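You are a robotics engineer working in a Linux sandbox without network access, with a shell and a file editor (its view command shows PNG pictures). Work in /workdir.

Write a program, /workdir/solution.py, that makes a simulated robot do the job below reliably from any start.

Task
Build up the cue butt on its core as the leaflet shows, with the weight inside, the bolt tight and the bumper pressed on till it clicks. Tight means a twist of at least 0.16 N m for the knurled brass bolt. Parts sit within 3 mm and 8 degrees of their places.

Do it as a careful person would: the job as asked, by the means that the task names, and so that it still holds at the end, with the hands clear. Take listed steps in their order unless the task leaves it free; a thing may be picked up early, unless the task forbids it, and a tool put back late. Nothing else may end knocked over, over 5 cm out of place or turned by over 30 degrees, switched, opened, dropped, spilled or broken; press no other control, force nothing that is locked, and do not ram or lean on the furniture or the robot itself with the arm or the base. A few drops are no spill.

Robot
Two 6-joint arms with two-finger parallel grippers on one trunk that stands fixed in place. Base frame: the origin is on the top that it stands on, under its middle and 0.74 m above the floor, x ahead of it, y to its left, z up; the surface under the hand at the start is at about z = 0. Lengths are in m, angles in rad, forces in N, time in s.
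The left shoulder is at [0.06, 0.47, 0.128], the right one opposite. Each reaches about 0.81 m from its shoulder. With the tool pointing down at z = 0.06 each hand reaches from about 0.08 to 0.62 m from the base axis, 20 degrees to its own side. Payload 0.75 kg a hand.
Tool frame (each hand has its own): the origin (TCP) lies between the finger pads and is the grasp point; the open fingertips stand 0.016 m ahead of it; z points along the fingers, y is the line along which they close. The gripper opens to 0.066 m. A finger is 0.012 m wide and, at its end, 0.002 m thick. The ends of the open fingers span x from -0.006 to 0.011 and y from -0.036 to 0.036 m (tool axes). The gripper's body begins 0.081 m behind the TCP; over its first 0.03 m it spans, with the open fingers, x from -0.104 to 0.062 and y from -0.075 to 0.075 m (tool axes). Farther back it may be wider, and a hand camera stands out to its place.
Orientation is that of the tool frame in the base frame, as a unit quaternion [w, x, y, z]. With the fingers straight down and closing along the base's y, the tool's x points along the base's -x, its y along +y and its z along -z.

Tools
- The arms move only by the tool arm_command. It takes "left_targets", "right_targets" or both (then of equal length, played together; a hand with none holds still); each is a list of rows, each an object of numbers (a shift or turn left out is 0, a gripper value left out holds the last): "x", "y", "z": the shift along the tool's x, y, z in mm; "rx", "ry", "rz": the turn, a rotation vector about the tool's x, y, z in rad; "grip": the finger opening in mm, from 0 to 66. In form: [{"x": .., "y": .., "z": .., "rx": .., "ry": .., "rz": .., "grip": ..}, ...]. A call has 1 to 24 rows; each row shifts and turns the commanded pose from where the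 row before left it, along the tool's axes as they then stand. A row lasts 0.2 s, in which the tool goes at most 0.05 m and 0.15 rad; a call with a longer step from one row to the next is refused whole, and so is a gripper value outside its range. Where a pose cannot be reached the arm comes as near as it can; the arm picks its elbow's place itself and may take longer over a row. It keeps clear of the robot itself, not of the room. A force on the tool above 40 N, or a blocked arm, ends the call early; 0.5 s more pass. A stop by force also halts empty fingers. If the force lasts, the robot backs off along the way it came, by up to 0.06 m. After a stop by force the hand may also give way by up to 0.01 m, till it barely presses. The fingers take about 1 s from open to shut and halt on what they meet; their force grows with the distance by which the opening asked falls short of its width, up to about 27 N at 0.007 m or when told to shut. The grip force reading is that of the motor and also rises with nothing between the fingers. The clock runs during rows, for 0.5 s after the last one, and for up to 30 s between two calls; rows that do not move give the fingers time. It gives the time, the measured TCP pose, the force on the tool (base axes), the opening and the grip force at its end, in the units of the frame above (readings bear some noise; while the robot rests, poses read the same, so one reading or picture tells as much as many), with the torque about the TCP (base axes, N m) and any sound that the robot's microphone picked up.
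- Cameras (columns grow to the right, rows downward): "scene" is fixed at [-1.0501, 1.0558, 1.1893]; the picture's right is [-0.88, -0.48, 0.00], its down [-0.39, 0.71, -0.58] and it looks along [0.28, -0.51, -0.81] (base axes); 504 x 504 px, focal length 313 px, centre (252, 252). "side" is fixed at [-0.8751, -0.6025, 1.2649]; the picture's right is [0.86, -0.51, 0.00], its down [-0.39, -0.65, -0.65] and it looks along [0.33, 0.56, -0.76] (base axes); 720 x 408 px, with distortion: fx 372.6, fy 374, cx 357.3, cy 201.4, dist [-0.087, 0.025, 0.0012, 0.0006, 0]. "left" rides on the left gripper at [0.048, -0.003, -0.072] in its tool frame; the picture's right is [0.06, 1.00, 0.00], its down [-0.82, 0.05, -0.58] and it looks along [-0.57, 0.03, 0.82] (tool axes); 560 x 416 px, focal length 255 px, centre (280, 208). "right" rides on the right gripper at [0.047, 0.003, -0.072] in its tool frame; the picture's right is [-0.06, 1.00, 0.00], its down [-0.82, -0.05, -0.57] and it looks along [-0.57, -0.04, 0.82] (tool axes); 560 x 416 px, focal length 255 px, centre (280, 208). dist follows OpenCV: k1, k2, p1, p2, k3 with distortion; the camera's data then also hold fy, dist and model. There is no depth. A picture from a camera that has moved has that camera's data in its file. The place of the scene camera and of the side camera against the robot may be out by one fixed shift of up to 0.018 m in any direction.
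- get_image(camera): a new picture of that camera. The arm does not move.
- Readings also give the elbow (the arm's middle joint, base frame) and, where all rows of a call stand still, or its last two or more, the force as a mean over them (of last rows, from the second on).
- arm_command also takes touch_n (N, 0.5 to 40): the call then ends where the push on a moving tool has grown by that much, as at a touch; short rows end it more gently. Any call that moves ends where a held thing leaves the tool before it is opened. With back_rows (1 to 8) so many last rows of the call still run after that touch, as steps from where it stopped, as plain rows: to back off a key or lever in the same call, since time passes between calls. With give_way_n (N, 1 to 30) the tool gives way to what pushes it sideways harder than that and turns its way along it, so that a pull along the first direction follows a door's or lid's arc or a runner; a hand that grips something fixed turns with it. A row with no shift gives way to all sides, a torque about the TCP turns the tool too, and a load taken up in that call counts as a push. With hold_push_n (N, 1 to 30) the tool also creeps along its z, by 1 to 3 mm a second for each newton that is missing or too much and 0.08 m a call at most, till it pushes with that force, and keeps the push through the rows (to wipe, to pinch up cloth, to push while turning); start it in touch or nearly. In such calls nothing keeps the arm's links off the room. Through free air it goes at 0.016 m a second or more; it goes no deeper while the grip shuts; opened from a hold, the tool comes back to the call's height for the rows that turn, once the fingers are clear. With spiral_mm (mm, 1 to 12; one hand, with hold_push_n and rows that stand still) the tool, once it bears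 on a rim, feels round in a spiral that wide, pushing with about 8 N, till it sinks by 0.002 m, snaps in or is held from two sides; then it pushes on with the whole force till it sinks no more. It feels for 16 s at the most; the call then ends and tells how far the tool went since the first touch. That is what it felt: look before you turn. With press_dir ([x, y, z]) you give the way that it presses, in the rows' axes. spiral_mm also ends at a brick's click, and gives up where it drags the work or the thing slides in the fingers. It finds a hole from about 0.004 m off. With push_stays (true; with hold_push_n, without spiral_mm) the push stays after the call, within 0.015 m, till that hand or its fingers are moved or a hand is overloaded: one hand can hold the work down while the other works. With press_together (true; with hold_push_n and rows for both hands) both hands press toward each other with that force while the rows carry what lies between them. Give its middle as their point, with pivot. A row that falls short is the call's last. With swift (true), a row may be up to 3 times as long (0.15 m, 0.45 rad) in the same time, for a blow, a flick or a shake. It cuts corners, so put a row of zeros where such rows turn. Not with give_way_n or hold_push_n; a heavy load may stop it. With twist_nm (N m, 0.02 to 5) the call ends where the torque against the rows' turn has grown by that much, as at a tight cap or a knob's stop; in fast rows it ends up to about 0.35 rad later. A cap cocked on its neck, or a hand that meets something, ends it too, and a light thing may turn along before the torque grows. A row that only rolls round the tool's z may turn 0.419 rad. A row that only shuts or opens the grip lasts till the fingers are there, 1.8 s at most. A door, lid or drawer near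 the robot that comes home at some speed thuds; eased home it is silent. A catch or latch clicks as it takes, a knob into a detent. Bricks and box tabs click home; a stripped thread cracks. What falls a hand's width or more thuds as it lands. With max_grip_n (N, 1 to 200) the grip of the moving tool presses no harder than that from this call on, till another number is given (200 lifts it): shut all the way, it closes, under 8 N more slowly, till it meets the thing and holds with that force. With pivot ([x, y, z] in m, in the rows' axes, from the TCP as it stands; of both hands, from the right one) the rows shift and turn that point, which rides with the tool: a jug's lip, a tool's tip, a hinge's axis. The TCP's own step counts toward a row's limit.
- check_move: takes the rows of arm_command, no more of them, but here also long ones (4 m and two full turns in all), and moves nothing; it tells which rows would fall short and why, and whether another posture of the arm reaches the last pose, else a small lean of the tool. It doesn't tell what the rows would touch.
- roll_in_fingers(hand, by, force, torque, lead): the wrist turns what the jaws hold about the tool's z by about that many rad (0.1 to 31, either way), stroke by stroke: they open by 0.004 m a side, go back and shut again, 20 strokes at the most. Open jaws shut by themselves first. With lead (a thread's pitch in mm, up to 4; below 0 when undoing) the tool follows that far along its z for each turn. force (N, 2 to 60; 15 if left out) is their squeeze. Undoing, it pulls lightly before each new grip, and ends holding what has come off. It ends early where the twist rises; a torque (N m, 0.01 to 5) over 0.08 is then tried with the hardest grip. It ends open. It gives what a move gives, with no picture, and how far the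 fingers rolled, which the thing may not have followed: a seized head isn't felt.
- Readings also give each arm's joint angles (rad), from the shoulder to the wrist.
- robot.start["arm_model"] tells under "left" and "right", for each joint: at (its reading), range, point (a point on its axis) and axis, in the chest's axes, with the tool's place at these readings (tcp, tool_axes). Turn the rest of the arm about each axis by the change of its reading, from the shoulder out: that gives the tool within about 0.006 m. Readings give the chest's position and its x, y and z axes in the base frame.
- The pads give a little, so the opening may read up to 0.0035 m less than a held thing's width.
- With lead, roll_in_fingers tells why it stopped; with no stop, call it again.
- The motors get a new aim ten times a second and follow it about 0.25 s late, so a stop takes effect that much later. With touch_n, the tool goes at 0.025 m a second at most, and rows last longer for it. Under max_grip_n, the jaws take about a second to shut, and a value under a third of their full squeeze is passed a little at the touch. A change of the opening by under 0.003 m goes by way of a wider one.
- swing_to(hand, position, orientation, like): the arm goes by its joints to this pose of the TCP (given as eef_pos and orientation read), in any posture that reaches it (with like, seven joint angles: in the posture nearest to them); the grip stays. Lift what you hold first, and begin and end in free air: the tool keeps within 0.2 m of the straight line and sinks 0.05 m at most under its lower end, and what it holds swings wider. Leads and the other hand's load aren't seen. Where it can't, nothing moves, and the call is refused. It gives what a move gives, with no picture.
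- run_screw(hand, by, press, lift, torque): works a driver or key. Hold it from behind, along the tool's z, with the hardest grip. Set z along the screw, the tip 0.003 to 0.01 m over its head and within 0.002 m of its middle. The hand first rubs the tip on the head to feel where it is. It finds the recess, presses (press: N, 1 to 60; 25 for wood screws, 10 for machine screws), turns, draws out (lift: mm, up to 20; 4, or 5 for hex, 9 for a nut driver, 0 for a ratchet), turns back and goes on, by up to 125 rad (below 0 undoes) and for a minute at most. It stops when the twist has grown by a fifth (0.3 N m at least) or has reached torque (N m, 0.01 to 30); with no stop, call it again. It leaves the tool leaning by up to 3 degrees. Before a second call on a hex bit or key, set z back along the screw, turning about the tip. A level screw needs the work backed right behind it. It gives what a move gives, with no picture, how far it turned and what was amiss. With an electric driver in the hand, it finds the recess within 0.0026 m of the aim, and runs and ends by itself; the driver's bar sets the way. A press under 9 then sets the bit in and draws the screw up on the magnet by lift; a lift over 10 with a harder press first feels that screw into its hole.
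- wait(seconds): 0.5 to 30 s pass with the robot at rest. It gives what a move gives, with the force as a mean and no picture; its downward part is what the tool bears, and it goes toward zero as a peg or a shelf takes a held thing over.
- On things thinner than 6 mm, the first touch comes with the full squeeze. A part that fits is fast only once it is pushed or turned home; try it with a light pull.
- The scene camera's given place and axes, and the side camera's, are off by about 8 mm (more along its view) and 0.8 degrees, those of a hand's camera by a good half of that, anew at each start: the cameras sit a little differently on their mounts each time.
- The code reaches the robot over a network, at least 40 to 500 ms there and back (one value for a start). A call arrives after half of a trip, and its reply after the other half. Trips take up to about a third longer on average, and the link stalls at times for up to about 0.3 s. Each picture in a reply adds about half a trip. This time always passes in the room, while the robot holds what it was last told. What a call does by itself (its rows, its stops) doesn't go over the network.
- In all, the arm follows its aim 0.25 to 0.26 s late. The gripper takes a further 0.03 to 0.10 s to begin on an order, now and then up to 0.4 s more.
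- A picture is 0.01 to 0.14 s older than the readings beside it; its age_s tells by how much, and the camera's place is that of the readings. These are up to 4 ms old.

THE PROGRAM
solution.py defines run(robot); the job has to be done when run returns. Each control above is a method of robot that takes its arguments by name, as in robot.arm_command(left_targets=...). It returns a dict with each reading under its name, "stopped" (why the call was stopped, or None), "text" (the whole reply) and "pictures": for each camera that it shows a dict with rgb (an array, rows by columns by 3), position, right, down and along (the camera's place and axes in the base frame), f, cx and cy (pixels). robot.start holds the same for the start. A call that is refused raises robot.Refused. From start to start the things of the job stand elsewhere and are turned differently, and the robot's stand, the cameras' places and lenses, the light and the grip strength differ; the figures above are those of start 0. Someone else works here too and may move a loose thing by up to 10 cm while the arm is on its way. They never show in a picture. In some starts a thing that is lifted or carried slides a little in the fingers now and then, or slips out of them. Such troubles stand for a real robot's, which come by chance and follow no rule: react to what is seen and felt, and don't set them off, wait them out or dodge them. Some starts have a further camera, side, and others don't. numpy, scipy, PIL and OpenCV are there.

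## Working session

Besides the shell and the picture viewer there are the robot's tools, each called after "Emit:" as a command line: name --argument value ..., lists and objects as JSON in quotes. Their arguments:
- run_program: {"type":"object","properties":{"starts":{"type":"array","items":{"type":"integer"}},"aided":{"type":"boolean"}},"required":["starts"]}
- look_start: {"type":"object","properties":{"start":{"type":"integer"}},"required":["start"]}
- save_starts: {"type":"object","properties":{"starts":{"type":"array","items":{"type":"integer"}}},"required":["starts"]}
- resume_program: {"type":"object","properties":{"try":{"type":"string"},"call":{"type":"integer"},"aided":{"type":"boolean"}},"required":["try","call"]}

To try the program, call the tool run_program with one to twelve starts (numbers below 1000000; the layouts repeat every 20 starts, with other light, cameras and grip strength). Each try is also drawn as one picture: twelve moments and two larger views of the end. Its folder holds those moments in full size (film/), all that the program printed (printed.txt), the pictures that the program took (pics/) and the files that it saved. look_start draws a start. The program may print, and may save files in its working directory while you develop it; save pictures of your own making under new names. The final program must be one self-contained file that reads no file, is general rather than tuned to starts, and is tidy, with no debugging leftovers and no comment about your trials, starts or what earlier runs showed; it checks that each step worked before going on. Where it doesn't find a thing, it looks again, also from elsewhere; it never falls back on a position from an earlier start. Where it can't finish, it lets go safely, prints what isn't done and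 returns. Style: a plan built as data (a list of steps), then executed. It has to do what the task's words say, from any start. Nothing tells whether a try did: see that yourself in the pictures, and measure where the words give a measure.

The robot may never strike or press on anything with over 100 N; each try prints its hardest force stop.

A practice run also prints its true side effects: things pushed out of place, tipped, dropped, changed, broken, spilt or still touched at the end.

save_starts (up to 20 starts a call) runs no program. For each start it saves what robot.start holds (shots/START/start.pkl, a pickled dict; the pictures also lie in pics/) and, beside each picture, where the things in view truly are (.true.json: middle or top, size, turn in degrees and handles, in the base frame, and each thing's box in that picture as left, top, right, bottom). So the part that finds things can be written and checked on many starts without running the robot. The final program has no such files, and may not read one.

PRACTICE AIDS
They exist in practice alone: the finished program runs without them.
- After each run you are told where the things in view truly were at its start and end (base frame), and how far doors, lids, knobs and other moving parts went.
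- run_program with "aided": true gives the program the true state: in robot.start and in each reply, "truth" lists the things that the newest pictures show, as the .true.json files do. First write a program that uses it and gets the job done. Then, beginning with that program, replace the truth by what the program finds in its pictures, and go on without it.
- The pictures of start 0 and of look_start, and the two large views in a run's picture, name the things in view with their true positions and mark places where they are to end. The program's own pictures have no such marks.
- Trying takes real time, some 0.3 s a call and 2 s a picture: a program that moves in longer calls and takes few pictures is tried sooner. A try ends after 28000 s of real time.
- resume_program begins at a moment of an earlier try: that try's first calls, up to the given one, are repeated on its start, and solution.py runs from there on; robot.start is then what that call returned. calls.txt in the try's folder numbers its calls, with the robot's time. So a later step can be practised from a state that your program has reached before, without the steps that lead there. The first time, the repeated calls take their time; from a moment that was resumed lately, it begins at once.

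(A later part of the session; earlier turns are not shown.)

```bash
cd /workdir; cat src/85_grasp.py src/88_scout.py; cat dev/exp1.py dev/rec.py dev/util.py
```

```text
# ------------------------------------------------------------------------------ choosing a grasp

PAD, TIP = 2.5 * MM, 16 * MM  # x of the pads' middle and z of the fingertips
LEANS = DEG * np.array([0, -10, 10, -20, 20, -30, 30, -40, 40, -52, 52, -62, 62, -75, 75, -90, 90])
LEANS = np.r_[LEANS, np.pi - LEANS[:11]]
HOVER = 55 * MM
# How high above its foot each kind of thing is gripped, and how far past that the fingertips reach.
GRIPS = {
    "black ring": (2.5 * MM, 5.5 * MM),
    "checked ring": (4 * MM, 6 * MM),
    "red ring": (2.5 * MM, 5.5 * MM),
    "sleeve": (36 * MM, 12 * MM),
    "cap": (13 * MM, 9 * MM),
    "weight": (32 * MM, 8 * MM),
    "bolt": (20.5 * MM, 5.5 * MM),
    "bumper": (11 * MM, 8 * MM),
}


@dataclass(frozen=True, eq=False)
class Grasp:
    """A way to have a thing in a hand at some place, and how easy that is: the more the better."""

    ease: float
    arm: Arm = None
    pose: np.ndarray = None
    opening: float = None
    way: np.ndarray = None  # the direction in which the hand comes in


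NO_GRASP = Grasp(-np.inf)


def easiest(grasps):
    return max(grasps, key=lambda grasp: grasp.ease, default=NO_GRASP)


def in_fingers(thing, lean):
    """The thing in the frame of a hand that holds it with this lean against its axis."""
    height, past = GRIPS[thing.kind]
    axis = downward(0, lean)[2]
    return thing.at(Place(np.array([PAD, 0, TIP - past]) - height * axis, axis))


def hand_poses(held, place):
    """Poses that bring a held thing to a place, one for each turn about its axis."""
    own = frame(axes_along(held.place.axis), held.place.foot)
    return frame(axes_along(place.axis) @ about(2, TURNS), place.foot) @ inverse(own)


def aligned(pose, held, place):
    """The pose nearest to this one that brings a held thing to a place."""
    axis = pose[:3, :3] @ held.place.axis
    axes = rotation(unit(np.cross(axis, place.axis)) * angle_between(axis, place.axis)) @ pose[:3, :3]
    return frame(axes, place.foot - axes @ held.place.foot)


def ease_of(scene, arm, runs, width, skip):
    """How easily the arm goes through each run of poses; minus infinity where it cannot."""
    q = arm.joints_for(runs)
    room = arm.room(q).min(axis=1)
    ease = np.minimum(room, 0.25) * 4 + 3 * np.minimum(np.nan_to_num(q[..., 1]).min(axis=1) + 0.2, 0)
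    able = (room > 0.03) & (np.ptp(q, axis=1).max(axis=1) < 1)
    clear = np.zeros(len(runs))
    if able.any():
        clear[able] = scene.clearance(arm, q[able].reshape(-1, 6), width, None, skip, True).reshape(able.sum(), -1).min(axis=1)
    return np.where(clear > 0.3 * MM, ease + 1.5 * np.log(np.clip(clear / (12 * MM), 0.01, 1)), -np.inf)


def depth_lost(scene, poses, width):
    """How far each pose has to be drawn back to keep the fingertips off the ground."""
    tips = apply(poses, np.vstack([finger_points(width)[:24], finger_points(width + 12 * MM)[:12]]))
    return np.maximum(scene.ground(tips) + 0.5 * MM - tips[..., 2], 0).max(axis=-1) / np.maximum(-poses[..., 2, 2], 0.01)


def grasp_on_bench(scene, arm, thing, lean):
    """The easiest way to take a thing up from where it is, or to put it down there, with this lean."""
    width, past = 2 * thing.shape.radius, GRIPS[thing.kind][1]
    poses = hand_poses(in_fingers(thing, lean), thing.place)
    lost = depth_lost(scene, poses, width)
    poses, lost = backed(poses, lost)[lost < past], lost[lost < past]
    steep = unit(poses[:, :3, 1] * poses[:, 2:3, 1] - Z)  # as nearly straight down as the fingers allow
    grasps = []
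    for ways, gap, cost in ((poses[:, :3, 2], 7 * MM, 0), (poses[:, :3, 2], 3.5 * MM, 1), (steep, 4 * MM, 1.2)):
        runs = np.stack([shifted(poses, shift) for shift in (0, -0.4 * HOVER * ways, -HOVER * ways, 0.03 * Z)], axis=1)
        ease = ease_of(scene, arm, runs, width + 2 * gap, [thing]) - cost - 2 * (lost / past) ** 2
        grasps += [Grasp(value, arm, pose, width + 2 * gap, way) for value, pose, way in zip(ease, poses, ways)]
    return easiest(grasps)


def grasp_at_core(scene, arm, held, depth):
    """The easiest way to bring a held thing over the top of the work and this far down."""
    holder = scene.holder
    poses = hand_poses(held, holder.place.raised(holder.shape.height))
    runs = np.stack([shifted(poses, rise * Z) for rise in (-depth, -depth / 2, 0, 0.03)], axis=1)
    opening = 2 * held.shape.radius + 10 * MM
    return easiest(Grasp(ease, arm, pose, opening) for ease, pose in zip(ease_of(scene, arm, runs, opening, [holder]), poses))


def lean_cost(thing, lean):
    """A hand should lean little, and a long part should not point at its camera, which then cannot tell its tilt."""
    end_on = max(1 - abs(lean - 30 * DEG) / (24 * DEG), 0) * (thing.shape.height > 2 * thing.shape.radius)
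    return 1.2 * abs(lean) + 4 * end_on


def direct_grasp(scene, thing, depth):
    """The easiest grasp of a thing with which the same hand can then bring it to the core."""
    grasps = []
    for arm in scene.arms:
        for lean in LEANS:
            grasp = grasp_on_bench(scene, arm, thing, lean)
            if grasp.ease > -np.inf:
                onward = grasp_at_core(scene, arm, in_fingers(thing, lean), depth)
                grasps.append(replace(grasp, ease=grasp.ease + onward.ease - lean_cost(thing, lean)))
    return easiest(grasps)


def free_spots(scene, skip=()):
    """A few places on the table, apart from each other and from everything else."""
    cells = BENCH[::6, ::6].reshape(-1, 3)
    cells = cells[(cells[:, 0] > 0.05) & (cells[:, 0] < 0.42) & (np.abs(cells[:, 1]) < 0.41)]
    round_them = cells[:, None] + 0.04 * Z + np.array([0, 0.04, 0.08])[:, None, None, None] * heading(TURNS[::3])
    room = np.minimum(scene.distance(round_them, skip, False), 0.03).mean(axis=(0, 2))
    room *= (scene.distance(cells + 0.02 * Z, skip, False) > 0.035) & (np.abs(scene.board_distance(cells)) > 0.035)
    spots = []
    while room.max() > 0 and len(spots) < 8:
        spots.append(cells[room.argmax()])
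        room[length(cells - spots[-1]) < 0.09] = 0
    return [spot + Z * scene.ground(spot) for spot in spots]


def resting(thing, spot, axis):
    """The thing just over a spot on the ground."""
    thing = thing.at(Place(spot, axis))
    return thing.shifted((spot - thing.middle) * [1, 1, 0] + Z * (spot[2] + 1 * MM - thing.skin(16)[:, 2].min()))


def relay(scene, thing, depth, least):
    """A grasp, and where to put the thing down for a better one; both easier than the least ease.

    That is upright if it can be, else on its side, else still upside down but with more room about it.
    """
    picks = [(lean, grasp_on_bench(scene, arm, thing, lean)) for arm in scene.arms for lean in LEANS]
    picks = [(lean, grasp) for lean, grasp in picks if grasp.ease > least]
    for axes in ([Z], heading(TURNS[::2]), [-Z]) if picks else ():
        options = []
        for there in (resting(thing, spot, axis) for spot in free_spots(scene, [thing]) for axis in axes):
            ways = [(grasp.ease + grasp_on_bench(scene, grasp.arm, there, lean).ease, grasp) for lean, grasp in picks]
            options.append((*max(ways, key=lambda way: way[0]), there))
        for ease, grasp, there in sorted(options, key=lambda option: -option[0])[:8]:
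            only_way = there.place.tilt > 3 and least == -np.inf
            if ease > least and (only_way or direct_grasp(scene, there, depth).ease > least):
                return grasp, there
    return NO_GRASP, None


def grasp_to_put_down(scene, arm, there):
    """The easiest way to bring the load to a place on the bench."""
    poses = hand_poses(arm.load, there.place)
    poses = shifted(poses, Z * (depth_lost(scene, poses, arm.width) * -poses[:, 2, 2])[:, None])
    runs = np.stack([poses, backed(poses, HOVER), shifted(poses, 0.03 * Z)], axis=1)
    opening = 2 * there.shape.radius + 10 * MM
    return easiest(Grasp(ease, arm, pose, opening) for ease, pose in zip(ease_of(scene, arm, runs, opening, []), poses))


# -------------------------------------------------------------------------------- looking about

# Where a hand looks from to survey the bench: x, y to its own side, its yaw and its lean.
SURVEY = [
    (0.36, 0.42, 0, 0),
    (0.33, 0.20, 0, 0),
    (0.20, 0.18, 0, 0),
    (0.08, 0.18, 0, 0),
    (-0.03, 0.20, -90, 0),
    (0.22, 0.10, -90, 0),
    (0.30, 0.28, -90, 0),
    (0.36, 0.42, -90, 0),
    (0.30, 0.20, -150, 0),
    (0.25, 0.15, -40, -28),
    (0.25, 0.25, 30, 14),
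]
SIGHT = about(1, -22 * DEG) @ Z  # a line of sight, in the tool's axes, that passes clear of the fingers


def board_vantage(scene, arm, board, earlier):
    """A pose high over the bench that shows many of the board's rings, in a posture unlike the earlier ones."""
    spots = np.mgrid[0:0.41:0.05, -0.1:0.41:0.05, PARKED[2] : 1].reshape(3, -1).T * [1, arm.sign, 1]
    poses = frame(downward(TURNS[::2], DEG * np.array([[0], [-25], [15]])), spots[:, None, None]).reshape(-1, 4, 4)
    rings = apply(inverse(poses @ arm.mount), apply(board, RING_MIDDLES))
    inner = cv2.erode(earlier[0].clear, np.ones((41, 41)))
    shown = sample(inner, earlier[0].project(rings, np.eye(4))) * np.minimum(0.42 / length(rings), 1) ** 2
    novelty = np.min([length((arm.joints_for(poses) - view.read_joints) * [2, 2, 2, 2, 2, 0.5]) for view in earlier], axis=0)
    rating = 0.6 * shown.sum(axis=1) + 2 * np.minimum(np.nan_to_num(novelty), 1.2)
    return poses[(rating + ease_of(scene, arm, poses[:, None], OPEN, ())).argmax()]


def vantages(scene, arm, point, distance, slant, earlier, skip):
    """Poses for a look at a point, rated by their ease, a clear line of sight, its slant and its novelty."""
    axes = downward(TURNS, DEG * np.array([[0], [-15], [15], [-30], [30], [-45], [45]])).reshape(-1, 3, 3)
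    sights = axes @ SIGHT
    poses = frame(axes, point - distance * sights - axes @ arm.mount[:3, 3])
    poses = shifted(poses, sights * np.minimum(poses[:, 2, 3] - 0.095, 0)[:, None] / -sights[:, 2:])
    rating = ease_of(scene, arm, poses[:, None], OPEN, ()) - 2 * np.abs(angle_between(sights, -Z) - slant)
    rating -= 0.6 * angle_between(axes[..., 2], -Z) + 0.4 * np.nan_to_num(np.abs(arm.joints_for(poses) - arm.joints).max(axis=1))
    lines = point - sights[:, None] * np.arange(0.03, distance, 0.015)[:, None]
    rating += 150 * np.minimum(scene.distance(lines, skip, False).min(axis=1), 0.02)
    for view in earlier:
        rating += 4 * np.minimum(angle_between(sights, point - view.eye), 35 * DEG)
    return [Grasp(value, arm, pose, OPEN) for value, pose in zip(rating, poses)]


def sightings(scene, view, pose):
    """Two poses close to this one from which the camera sees the top of the work past the load."""
    arm, holder = view.arm, scene.holder
    top = holder.place.point(holder.shape.height)
    points = np.vstack([top + 14 * MM * heading(TURNS[::2]), top - 15 * MM * Z + 18 * MM * heading(TURNS[::4])])
    shifts = MM * np.mgrid[-48:49:8, -48:49:8, 16:47:15].reshape(3, -1).T
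    camera = pose @ arm.mount
    shown = sample(view.clear, view.project(points - shifts[:, None], camera)).mean(axis=1)
    rating = 8 * shown - 25 * length(shifts) + ease_of(scene, arm, shifted(pose, shifts)[:, None], arm.width, ())
    sights = top - camera[:3, 3] - shifts
    pairs = rating + rating[:, None] + 12 * np.minimum(angle_between(sights, sights[:, None]), 16 * DEG)
    if pairs.max() == -np.inf:
        raise Setback("there is no place to look at the core from")
    return shifted(pose, shifts[list(np.unravel_index(pairs.argmax(), pairs.shape))])


class Scout:
    """Looks about with the hands' cameras and keeps the scene up to date."""

    def __init__(self, scene, parts):
        self.scene = scene
        self.wanted = list(parts)  # those that are not yet fitted
        self.last_seen = {}  # where things were that have since been lost
        self.doubts = []  # where things seemed to be that could not be taken
        self.lost_holder = None
        self.surveys = 0

    @property
    def missing(self):
        return sorted({kind for kind in self.wanted if self.wanted.count(kind) > len(self.scene.find(kind))})

    def lose(self, thing):
        self.scene.things = self.scene.others(thing)
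        self.last_seen[thing.kind] = thing.middle * [1, 1, 0]

    def doubt(self, thing):
        self.lose(thing)
        self.doubts.append(thing.middle)

    def lose_holder(self):
        self.lost_holder = self.scene.holder
        self.lose(self.lost_holder)

    def survey(self):
        """Calibrate the arms and find what is on the bench."""
        scene, views = self.scene, self.look_round()
        spotted = self.spot_board(views)
        scene.furnish(calibrate(scene.arms, views, spotted), find_leaflet(views))
        scene.things = [find_holder(scene, views)]
        for ring in BOARD_RINGS:
            ring = ring.moved(scene.board)
            near = best_views(views, ring.middle, scene.things)
            if near and merit(fit(ring, near, STANDING, scene.things), near, scene.things) > 0.4:
                scene.things.append(ring)
        note("survey", scene.board[:2, 3] / MM, len(views), len(scene.things), truly(scene.holder))  #dbg
        self.take_stock(views, [])
        for kind in self.missing:
            with suppress(Setback):
                self.search(kind)

    def look_round(self):
        """Views of the whole bench from high up; each further survey looks from other places."""
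        scene, views = self.scene, []
        aside = 0.02 * min(self.surveys, 1) * heading(2.4 * self.surveys)
        self.surveys += 1
        for arm in scene.arms:
            arm.anchor()
        for arm in scene.arms:
            for x, y, yaw, lean in SURVEY:
                pose = frame(downward(yaw * DEG * arm.sign, lean * DEG), aside + [x, y * arm.sign, PARKED[2]])
                if arm.room(arm.joints_for(pose)) > -0.1:
                    scene.travel(arm, pose, grip=OPEN)
                    views.append(arm.look())
            if not any(calibrate_mount(view) for view in views if view.arm is arm):
                raise Setback(f"the {arm.side} fingers were not made out")
        for view in views:
            view.refresh()
        return views

    def spot_board(self, views):
        """The rings of the board in these views, adding more views till each hand has seen enough of them."""
        rough = max(map(spot_rings, views), key=lambda spotting: len(spotting.numbers)).board
        spotted = [spotting for view in views if len((spotting := spot_rings(view, rough)).numbers) >= 4]
        for arm in reversed(self.scene.arms):
            for _ in range(6):
                if sum(spotting.view.arm is arm for spotting in spotted) >= 6:
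                    break
                pose = board_vantage(self.scene, arm, level_frame(*rough), [view for view in views if view.arm is arm])
                self.scene.travel(arm, pose)
                views.append(arm.look())
                if len((spotting := spot_rings(views[-1], rough)).numbers) >= 4:
                    spotted.append(spotting)
                note("board view", arm.side, len(spotting.numbers))  #dbg
        return spotted

    def look_at(self, point, distance=0.17, slant=25 * DEG, earlier=(), skip=()):
        scene = self.scene
        options = [o for arm in scene.arms if not arm.load for o in vantages(scene, arm, point, distance, slant, earlier, skip)]
        for option in sorted((o for o in options if o.ease > -np.inf), key=lambda o: -o.ease)[:12:3]:
            try:
                scene.travel(option.arm, option.pose, grip=OPEN)
                return option.arm.look()
            except Setback:
                note("LOOK FAILED", option.arm.side, option.pose[:3, 3] / MM)  #dbg
                option.arm.anchor()
        raise Setback("a place could not be looked at")

    def examine(self, guess):
        """Take two close looks at something; if it proves to be a missing part, add it to the scene and say so."""
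        scene, views = self.scene, []
        with suppress(Setback):
            for _ in range(2):
                tag("examine", guess.kind)  #dbg
                views.append(self.look_at(guess.middle, earlier=views))
        if not views:
            return False
        rivals = [kind for kind in self.wanted if "ring" not in kind]
        thing, worth = identify(scene, guess.middle, sorted({*self.missing, *rivals}), views, 0.012)
        if thing.kind == "bumper":
            thing = fit(right_way_round(thing, views), views, STANDING if is_level(thing) else TUMBLED, scene.things)
        note("examined", guess.kind, guess.middle / MM, thing.kind, worth, thing.place.tilt / DEG, truly(thing))  #dbg
        if worth < 0.4 or thing.kind not in self.missing or not self.is_unknown(thing.middle):
            return False
        scene.things.append(thing)
        return True

    def is_unknown(self, point):
        """Whether nothing known stands at a point, and it has not led astray twice."""
        probe = np.r_[point[:2], max(point[2] + 4 * MM, self.scene.ground(point) + 8 * MM)]
        doubts = sum(length((point - doubt)[:2]) < 0.015 for doubt in self.doubts)
        return self.scene.distance(probe[None], ground=False)[0] > 4 * MM and doubts < 2

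    def take_stock(self, views, examined):
        """Look into what the views show that might be a missing part, the plainest first."""
        scene, spots, tried = self.scene, odd_spots(self.scene, views), []
        bar, patience = 0.3, 14
        while spots and self.missing and patience:
            spot = spots.pop(0)
            near = best_views(views, spot, scene.things, 4)
            if not near or not self.is_unknown(spot) or any(length((spot - other)[:2]) < 8 * MM for other in tried):
                continue
            tried.append(spot)
            guess, worth = identify(scene, spot, self.missing, near)
            note("spot", spot / MM, guess.kind, worth)  #dbg
            if worth > bar and self.is_unknown(guess.middle) and all(length(guess.middle - p) > 0.012 for p in examined):
                examined.append(guess.middle)
                if self.examine(guess):
                    spots = odd_spots(scene, views)
                    continue
                bar += 0.04
            patience -= 1

    def search(self, kind):
        """Look over the bench, outward from where a part was last seen, till it is found."""
        scene, views, examined = self.scene, [], []
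        start = self.last_seen.get(kind, scene.board[:3, 3])
        looks = 2.0 * (scene.distance(BENCH + 0.01 * Z, ground=False) < 0.005)
        for _ in range(12):
            if kind not in self.missing or looks.min() >= 2:
                break
            for _ in range(3):
                point = BENCH[np.unravel_index((length(BENCH - start) + (looks >= 2)).argmin(), looks.shape)]
                looks += length(BENCH - point) < 0.04
                with suppress(Setback):
                    tag("search", kind)  #dbg
                    view = self.look_at(point + 0.01 * Z, 0.3, earlier=views[-1:])
                    shown = np.float32(bare_ground(scene, view, scene.things) > 0)
                    looks += sample(shown, view.project(BENCH + 0.01 * Z)) * (length(BENCH - view.eye) < 0.42)
                    views.append(view)
            if views:
                self.take_stock(views[-6:], examined)
        if kind in self.missing:
            self.doubts.clear()
            raise Setback(f"the {kind} was not found")

    def search_for_holder(self):
        """Look from high up for a holder that is no longer where it was."""
        views = []
        for _ in range(4):
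            views.append(self.look_at(self.lost_holder.place.foot, 0.42, earlier=views))
        self.scene.things.append(find_holder(self.scene, views, self.lost_holder.shape))
        self.lost_holder = None

def relax(self, sink=0.0):
    self.way = np.zeros(6)
    self.send([shifted(self.links(self.read_joints + self.lag)[2], -sink * Z)] * 2)
def st(arm):
    r=arm.reply; s=arm.side; T={KIND.get(o['name']):o for o in r.get('truth',[])}
    f=lambda k:'%s %s t%s'%(T[k]['yaw'],np.round(np.array(T[k]['centre'])*1e3),T[k]['tilt']) if k in T else None
    return 'q5 %.2f tz %.2f F %s w %.1f g %.0f p %s bolt %s holder %s'%(arm.read_joints[5],arm.twist,r.get(s+'_mean force') or r[s+'_ft_force'],arm.width/MM,r[s+'_gripper_force'],np.round(arm.pose[:3,3]/MM,1),f('bolt'),f('holder'))
def twist_roll(arm,angle,nm,step=0.145,adv=0):
    count=int(abs(angle)/step)+1; done=0
    for first in range(0,count,24):
        n=min(24,count-first)
        rows=[dict(rz=angle/count,z=adv/MM/count)]*n
        r=arm.robot.arm_command(**{arm.side+'_targets':rows},twist_nm=nm); arm.note(r)
        if r['stopped']:
            note('stop',r['stopped']); arm.aim=arm.read_pose; return True
        arm.aim=arm.aim@nudge(np.array([0,0,adv,0,0,angle])*n/count)
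    return False
def tighten(self, kind):
    holder = self.scene.holder
    bolt = Thing(kind, holder.place.raised(CORE_HEIGHT - 6 * MM))
    held = bolt.at(Place(Z * (TIP + BOLT_SHANK + 2.5 * MM), -Z))
    opening = 2 * bolt.shape.radius + 12 * MM
    arm = self.over_bolt(bolt, held, opening)
    note('slack',arm.slack[:3,3]/MM,rotation_vector(arm.slack[:3,:3])/DEG,arm.lag*1e3)
    for _ in range(12):
        arm.roll(0.15)
        view = arm.look()
        bolt = locate(bolt, [view], 6 * MM, leeway((2, 2, 4), 0.3))
        holder.place = Place(np.r_[bolt.place.foot[:2], holder.place.foot[2]])
        gap = bolt.place.foot[2] + BOLT_SHANK - holder.place.foot[2] - self.seat
        pose = aligned(arm.pose, held, Place(bolt.place.foot))
        off = (inverse(arm.pose) @ pose)[:3, 3]
        note("stroke gap", gap / MM, agreement(bolt, view), "off", off / MM, st(arm))
        if max(length(off[:2]), abs(off[2])) > 2 * MM:
            arm.slide(backed(arm.pose, max(15 * MM - off[2], 1 * MM)))
            arm.settle(backed(pose, 12 * MM), -Z)
            arm.slide(pose, 0.03)
            note('slid',st(arm))
        relax(arm); note('relaxed',st(arm))
        arm.close_on(bolt); note('shut',st(arm))
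        arm.send([shifted(arm.aim,-4*MM*Z)]*2); note('pressed',st(arm))
        stop=twist_roll(arm,STROKE-arm.read_joints[5],0.11,adv=1.2*MM); note('rolled',st(arm))
        if stop and gap<2*MM:
            for nm in (0.12,0.16,0.2,0.25,0.3):
                relax(arm); arm.roll(-0.03); note('back',st(arm))
                stop=twist_roll(arm,0.4,nm,0.05); note('try',nm,stop,st(arm))
            relax(arm)
            r=arm.robot.roll_in_fingers(hand=arm.side,by=1.0,force=27,torque=0.2,lead=1.5); arm.note(r); note(r['stopped'],r['text'][-500:],st(arm))
            raise SystemError
        relax(arm)
        arm.grip(opening)
        arm.roll(-STROKE - arm.read_joints[5])
Job.tighten=tighten
PLAN[12]=Step('t',tighten,'bolt')


# ---- development wrapper ----
import pickle as _pk, time as _tm, traceback as _tb
class _Rec:
    def __init__(s, robot):
        s._r = robot; s.start = robot.start; s.Refused = robot.Refused
        if RESUME:
            old = _pk.load(open('/workdir/runs/' + RESUME.split('/')[0] + '/log.pkl', 'rb'))
            s.start = dict(old[0]['res'])
            s.start.update({k: v for k, v in robot.start.items() if k != 'pictures'})
        s.log = [dict(kind='start', res=robot.start)]; s.tag = None; s.n = 0; s.t = 0
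    def __getattr__(s, name):
        def call(**k):
            res = getattr(s._r, name)(**k); s.n += 1; s.t = res.get('time_s', s.t)
            keep = {a: b for a, b in res.items() if a != 'pictures'}
            keep['pictures'] = {c: {a: b for a, b in p.items() if a != 'rgb'} for c, p in (res.get('pictures') or {}).items()}
            s.log.append(dict(kind=name, n=s.n, args=k, res=keep, tag=s.tag))
            if 'truth' in res: s.truth = res['truth']
            return res
        return call
    def save(s):
        s.log[0] = dict(kind='start', res={**s.start, 'pictures': {c: {a: b for a, b in p.items() if a != 'rgb'} for c, p in s.start['pictures'].items()}})
        _pk.dump(s.log, open('log.pkl', 'wb'))
_run = run
def run(robot):
    global REC
    REC = _Rec(robot); t = _tm.time()
    try: _run(REC)
    except Exception: print(_tb.format_exc())
    finally:
        REC.save(); print('wall', round(_tm.time() - t), 'cpu', round(_tm.process_time()), 'calls', REC.n, 'sim', REC.t)


_NOTES=open('notes.txt','w'); RESUME=None
def note(*a):
    def f(x):
        if isinstance(x,(float,np.floating)): return '%.2f'%x
        if isinstance(x,tuple): return '('+' '.join(map(f,x))+')'
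        if isinstance(x,(np.ndarray,list)): return '['+' '.join('%.1f'%v for v in np.ravel(x))+']'
        return str(x)
    print(REC.n,*map(f,a),file=_NOTES,flush=True)
def tag(*a): REC.tag=a
def _true(kind): return [o for o in getattr(REC,'truth',[]) if KIND.get(o['name'])==kind]
def truly(t):
    T=_true(t.kind)
    if not T: return ''
    m=t.place.point(SHAPES[t.kind].height/2); o=min(T,key=lambda o:length(o['centre']-m))
    return 'err[%.0f %.0f %.0f]T%d'%(*(m-o['centre'])/MM,o['tilt'])
def rel_truth(kind):
    T,H=_true(kind),_true('holder')
    if not T or not H: return ''
    c=np.array(H[0]['centre']); o=min(T,key=lambda o:length((o['centre']-c)[:2])-.05*o['centre'][2])
    return 'true[%.0f %.0f %.0f]T%d'%(*(o['centre']-c-Z*(SHAPES[kind].height/2+.0825))/MM,o['tilt'])+(' hy%d'%H[0]['yaw'] if kind=='bolt' else '')
def _plain(x):
    if isinstance(x,Thing): return ('Thing',x.kind,x.place.foot,x.place.axis,_plain(x.shape))
    if isinstance(x,Shape): return ('Shape',x.drums,x.rims,x.lowest)
    if isinstance(x,list): return [_plain(y) for y in x]
    return x
def _rich(x):
    if isinstance(x,tuple) and isinstance(x[0],str) and x[0]=='Thing': return Thing(x[1],Place(x[2],x[3]),_rich(x[4]) if x[1]=='holder' or x[1] not in SHAPES else None)
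    if isinstance(x,tuple) and isinstance(x[0],str) and x[0]=='Shape': return Shape(x[1],x[2],x[-1])
    if isinstance(x,list): return [_rich(y) for y in x]
    return x
def dump(job,k):
    import pickle
    P=lambda o:{a:_plain(v) for a,v in vars(o).items() if a not in('robot','reply','scene','scout','arms')}
    pickle.dump(dict(arms=[P(a) for a in job.scene.arms],scene=P(job.scene),scout=P(job.scout),job=P(job),n=REC.n,k=k),open('s%d.pkl'%k,'wb'))
    note('==== STEP',k,PLAN[k].title,'t',REC.t)
def fill_state(job,d):
    for o,v in [*zip(job.scene.arms,d['arms']),(job.scene,d['scene']),(job.scout,d['scout']),(job,d['job'])]: vars(o).update({a:_rich(x) for a,x in v.items()})
def resume(job,robot):
    import pickle
    if not RESUME: return job,0
    d=pickle.load(open('/workdir/runs/'+RESUME+'.pkl','rb')); fill_state(job,d); REC.n=d['n']
    for a in job.scene.arms: a.note(robot.start) if 'left_width' in robot.start else 0
    return job,d['k']
```

```bash
cd /workdir; ls runs | tail -30; for d in runs/022*; do echo $d; cut -c1-230 $d/notes.txt | tail -45; done
```

```text
010_start2
010_start6
011_start12
012_start2
013_start12
014_start12
015_start12
016_start12
017_start12
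018_start12
019_start10
019_start12
019_start14
019_start16
019_start4
019_start7
020_start1
020_start13
020_start14
020_start15
020_start16
020_start17
020_start18
020_start19
020_start3
020_start4
020_start7
020_start8
021_start4
022_start4
runs/022_start4
537 stroke gap 0.50 (0.68 120) off [-1.1 -2.8 -1.9] q5 -2.45 tz 0.07 F [2.95, -9.95, 2.41] w 35.4 g 0 p [198.9  -5.4 193.4] bolt 75.0 [201.  -7. 177.] t0 holder -92.0 [201.  -7.  92.] t0
540 slid q5 -2.45 tz 0.00 F [4.98, -14.76, 4.23] w 35.4 g 0 p [200.5  -5.4 195.7] bolt 76.0 [201.  -7. 177.] t0 holder -92.0 [201.  -7.  92.] t0
541 relaxed q5 -2.45 tz -0.02 F [2.7, -7.4, 1.3] w 35.4 g 0 p [200.6  -5.7 195.7] bolt 76.0 [201.  -7. 177.] t0 holder -92.0 [201.  -7.  92.] t0
542 shut q5 -2.44 tz -0.10 F [0.28, 1.76, -0.44] w 22.4 g 25 p [201.7  -4.8 196.3] bolt 76.0 [201.  -7. 177.] t0 holder -92.0 [201.  -7.  92.] t0
543 pressed q5 -2.45 tz -0.10 F [4.3, -11.1, 8.0] w 22.4 g 25 p [201.8  -5.2 196.1] bolt 77.0 [201.  -7. 177.] t0 holder -92.0 [201.  -7.  92.] t0
545 rolled q5 2.59 tz 0.15 F [2.7, -5.5, 3.9] w 22.4 g 24 p [200.7  -5.1 194.8] bolt 149.0 [201.  -7. 175.] t0 holder -92.0 [201.  -7.  92.] t0
551 stroke gap -1.17 (0.71 117) off [-1.5 -1.3 1.4] q5 -2.46 tz 0.09 F [2.47, -8.41, 1.55] w 35.7 g 0 p [199.9  -5.6 195. ] bolt 149.0 [201.  -7. 175.] t0 holder -92.0 [201.  -7.  92.] t0
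557 slid q5 -2.46 tz -0.02 F [5.02, -14.87, 4.04] w 35.7 g 0 p [201.1  -4.5 193.5] bolt 149.0 [201.  -7. 175.] t0 holder -92.0 [201.  -7.  92.] t0
558 relaxed q5 -2.46 tz 0.02 F [3.3, -11.5, 2.9] w 35.7 g 0 p [201.4  -5.1 192.4] bolt 149.0 [201.  -7. 175.] t0 holder -92.0 [201.  -7.  92.] t0
559 shut q5 -2.46 tz -0.08 F [0.79, -0.83, 0.29] w 22.7 g 25 p [202.   -3.9 192.7] bolt 148.0 [201.  -7. 175.] t0 holder -92.0 [201.  -7.  92.] t0
560 pressed q5 -2.45 tz -0.05 F [4.4, -11.7, 7.4] w 22.7 g 25 p [202.   -3.9 192.6] bolt 148.0 [201.  -7. 175.] t0 holder -92.0 [201.  -7.  92.] t0
562 rolled q5 2.59 tz 0.18 F [-1.3, 0.0, -0.5] w 22.7 g 26 p [196.6  -3.4 192. ] bolt -141.0 [197.  -6. 174.] t0 holder -95.0 [197.  -6.  92.] t0
568 stroke gap -1.79 (0.68 117) off [-1.4 -2.0 1.2] q5 -2.45 tz 0.05 F [1.51, -6.21, 1.72] w 35.6 g 0 p [195.7  -4.3 194.2] bolt -141.0 [197.  -6. 175.] t0 holder -95.0 [197.  -6.  92.] t0
573 slid q5 -2.45 tz -0.05 F [5.19, -14.41, 3.64] w 35.6 g 0 p [197.3  -3.5 193.8] bolt -141.0 [197.  -6. 175.] t0 holder -95.0 [197.  -6.  92.] t0
574 relaxed q5 -2.45 tz 0.07 F [-1.4, 6.2, -4.3] w 35.6 g 0 p [197.2  -2.4 193.7] bolt -141.0 [197.  -6. 175.] t0 holder -95.0 [197.  -6.  92.] t0
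575 shut q5 -2.45 tz 0.05 F [1.27, -2.3, -0.26] w 22.8 g 26 p [198.4  -3.1 194. ] bolt -141.0 [197.  -6. 175.] t0 holder -95.0 [197.  -6.  92.] t0
576 pressed q5 -2.45 tz 0.06 F [5.0, -10.4, 7.9] w 22.8 g 25 p [198.5  -3.1 194. ] bolt -141.0 [197.  -6. 175.] t0 holder -95.0 [197.  -6.  92.] t0
577 stop stopped in row 5 (left hand): the torque grew by the amount asked; the commanded pose is now the measured one
577 rolled q5 -2.05 tz -0.21 F [-0.1, 0.0, 0.8] w 22.9 g 26 p [198.9  -3.8 193.7] bolt -141.0 [197.  -6. 175.] t0 holder -95.0 [197.  -6.  92.] t0
579 back q5 -2.09 tz -0.17 F [3.33, -6.21, 3.69] w 22.8 g 25 p [198.5  -4.  193.6] bolt -141.0 [197.  -6. 175.] t0 holder -95.0 [197.  -6.  92.] t0
580 stop stopped in row 3 (left hand): the torque grew by the amount asked; the commanded pose is now the measured one
580 try 0.12 True q5 -2.06 tz -0.20 F [0.1, 1.4, 0.9] w 22.9 g 26 p [198.3  -4.1 193.8] bolt -141.0 [197.  -6. 175.] t0 holder -95.0 [197.  -6.  92.] t0
582 back q5 -2.10 tz -0.22 F [3.69, -7.96, 6.13] w 22.9 g 26 p [198.   -4.4 193.7] bolt -141.0 [197.  -6. 175.] t0 holder -95.0 [197.  -6.  92.] t0
583 stop stopped in row 3 (left hand): the torque grew by the amount asked; the commanded pose is now the measured one
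583 try 0.16 True q5 -2.06 tz -0.20 F [-0.5, 1.1, -0.2] w 22.9 g 26 p [197.4  -4.9 193.7] bolt -141.0 [197.  -6. 175.] t0 holder -95.0 [197.  -6.  92.] t0
585 back q5 -2.10 tz -0.23 F [4.1, -10.54, 6.14] w 22.9 g 26 p [197.1  -5.1 193.5] bolt -141.0 [197.  -6. 175.] t0 holder -95.0 [197.  -6.  92.] t0
586 stop stopped in row 4 (left hand): the torque grew by the amount asked; the commanded pose is now the measured one
586 try 0.20 True q5 -2.05 tz -0.22 F [0.1, -0.3, 0.6] w 22.9 g 26 p [197.1  -5.1 193.6] bolt -141.0 [197.  -6. 175.] t0 holder -95.0 [197.  -6.  92.] t0
588 back q5 -2.09 tz -0.21 F [1.97, -3.6, 0.73] w 23.1 g 27 p [196.9  -5.1 193.2] bolt -141.0 [197.  -6. 175.] t0 holder -95.0 [197.  -6.  92.] t0
589 try 0.25 False q5 -1.72 tz 0.32 F [0.9, -2.1, 0.6] w 22.7 g 26 p [194.9  -5.8 193.4] bolt -141.0 [197.  -6. 175.] t0 holder -95.0 [197.  -6.  92.] t0
591 back q5 -1.76 tz -0.17 F [3.17, -7.98, 4.6] w 23.1 g 26 p [195.   -5.8 193.1] bolt -139.0 [197.  -6. 174.] t0 holder -95.0 [197.  -6.  92.] t0
592 try 0.30 False q5 -1.38 tz 0.21 F [2.3, -4.9, 3.6] w 22.7 g 27 p [194.7  -5.1 193. ] bolt -161.0 [197.  -6. 174.] t0 holder -95.0 [197.  -6.  92.] t0
594 the twist at the wrist rose to the torque asked for _orientation: [0.01, 0.025, 1.0, 0.014]
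right_ft_force: [0.8, -0.4, 0.1]
right_mean force: [-0.02, -0.22, -0.04]
right_torque: [-0.01, -0.01, 0.01]
right_width: 0.0655
right_gripper_force: 0.1
right_joint angles: [-0.005, -0.457, 0.0, 1.71, 0.028, 1.869, 0.054]
right_elbow: [-0.0219, -0.4709, 0.42]
chest position: [-0.0001, -0.0002, 0.1279]
chest axes: [[1.0, 0.0, 0.0], [0.0, 1.0, 0.0], [0.0, 0.0, 1.0]]
fingers rolled: 0.297
strokes: 2
stopped: the twist at the wrist rose to the torque asked for q5 -0.66 tz -0.04 F [0.43, -0.81, 0.37] w 36.2 g 0 p [195.9  -4.4 188. ] bolt -171.0 [197.  -7. 175.] t0 holder -95.0 [197.  -7.  92.] t0
```

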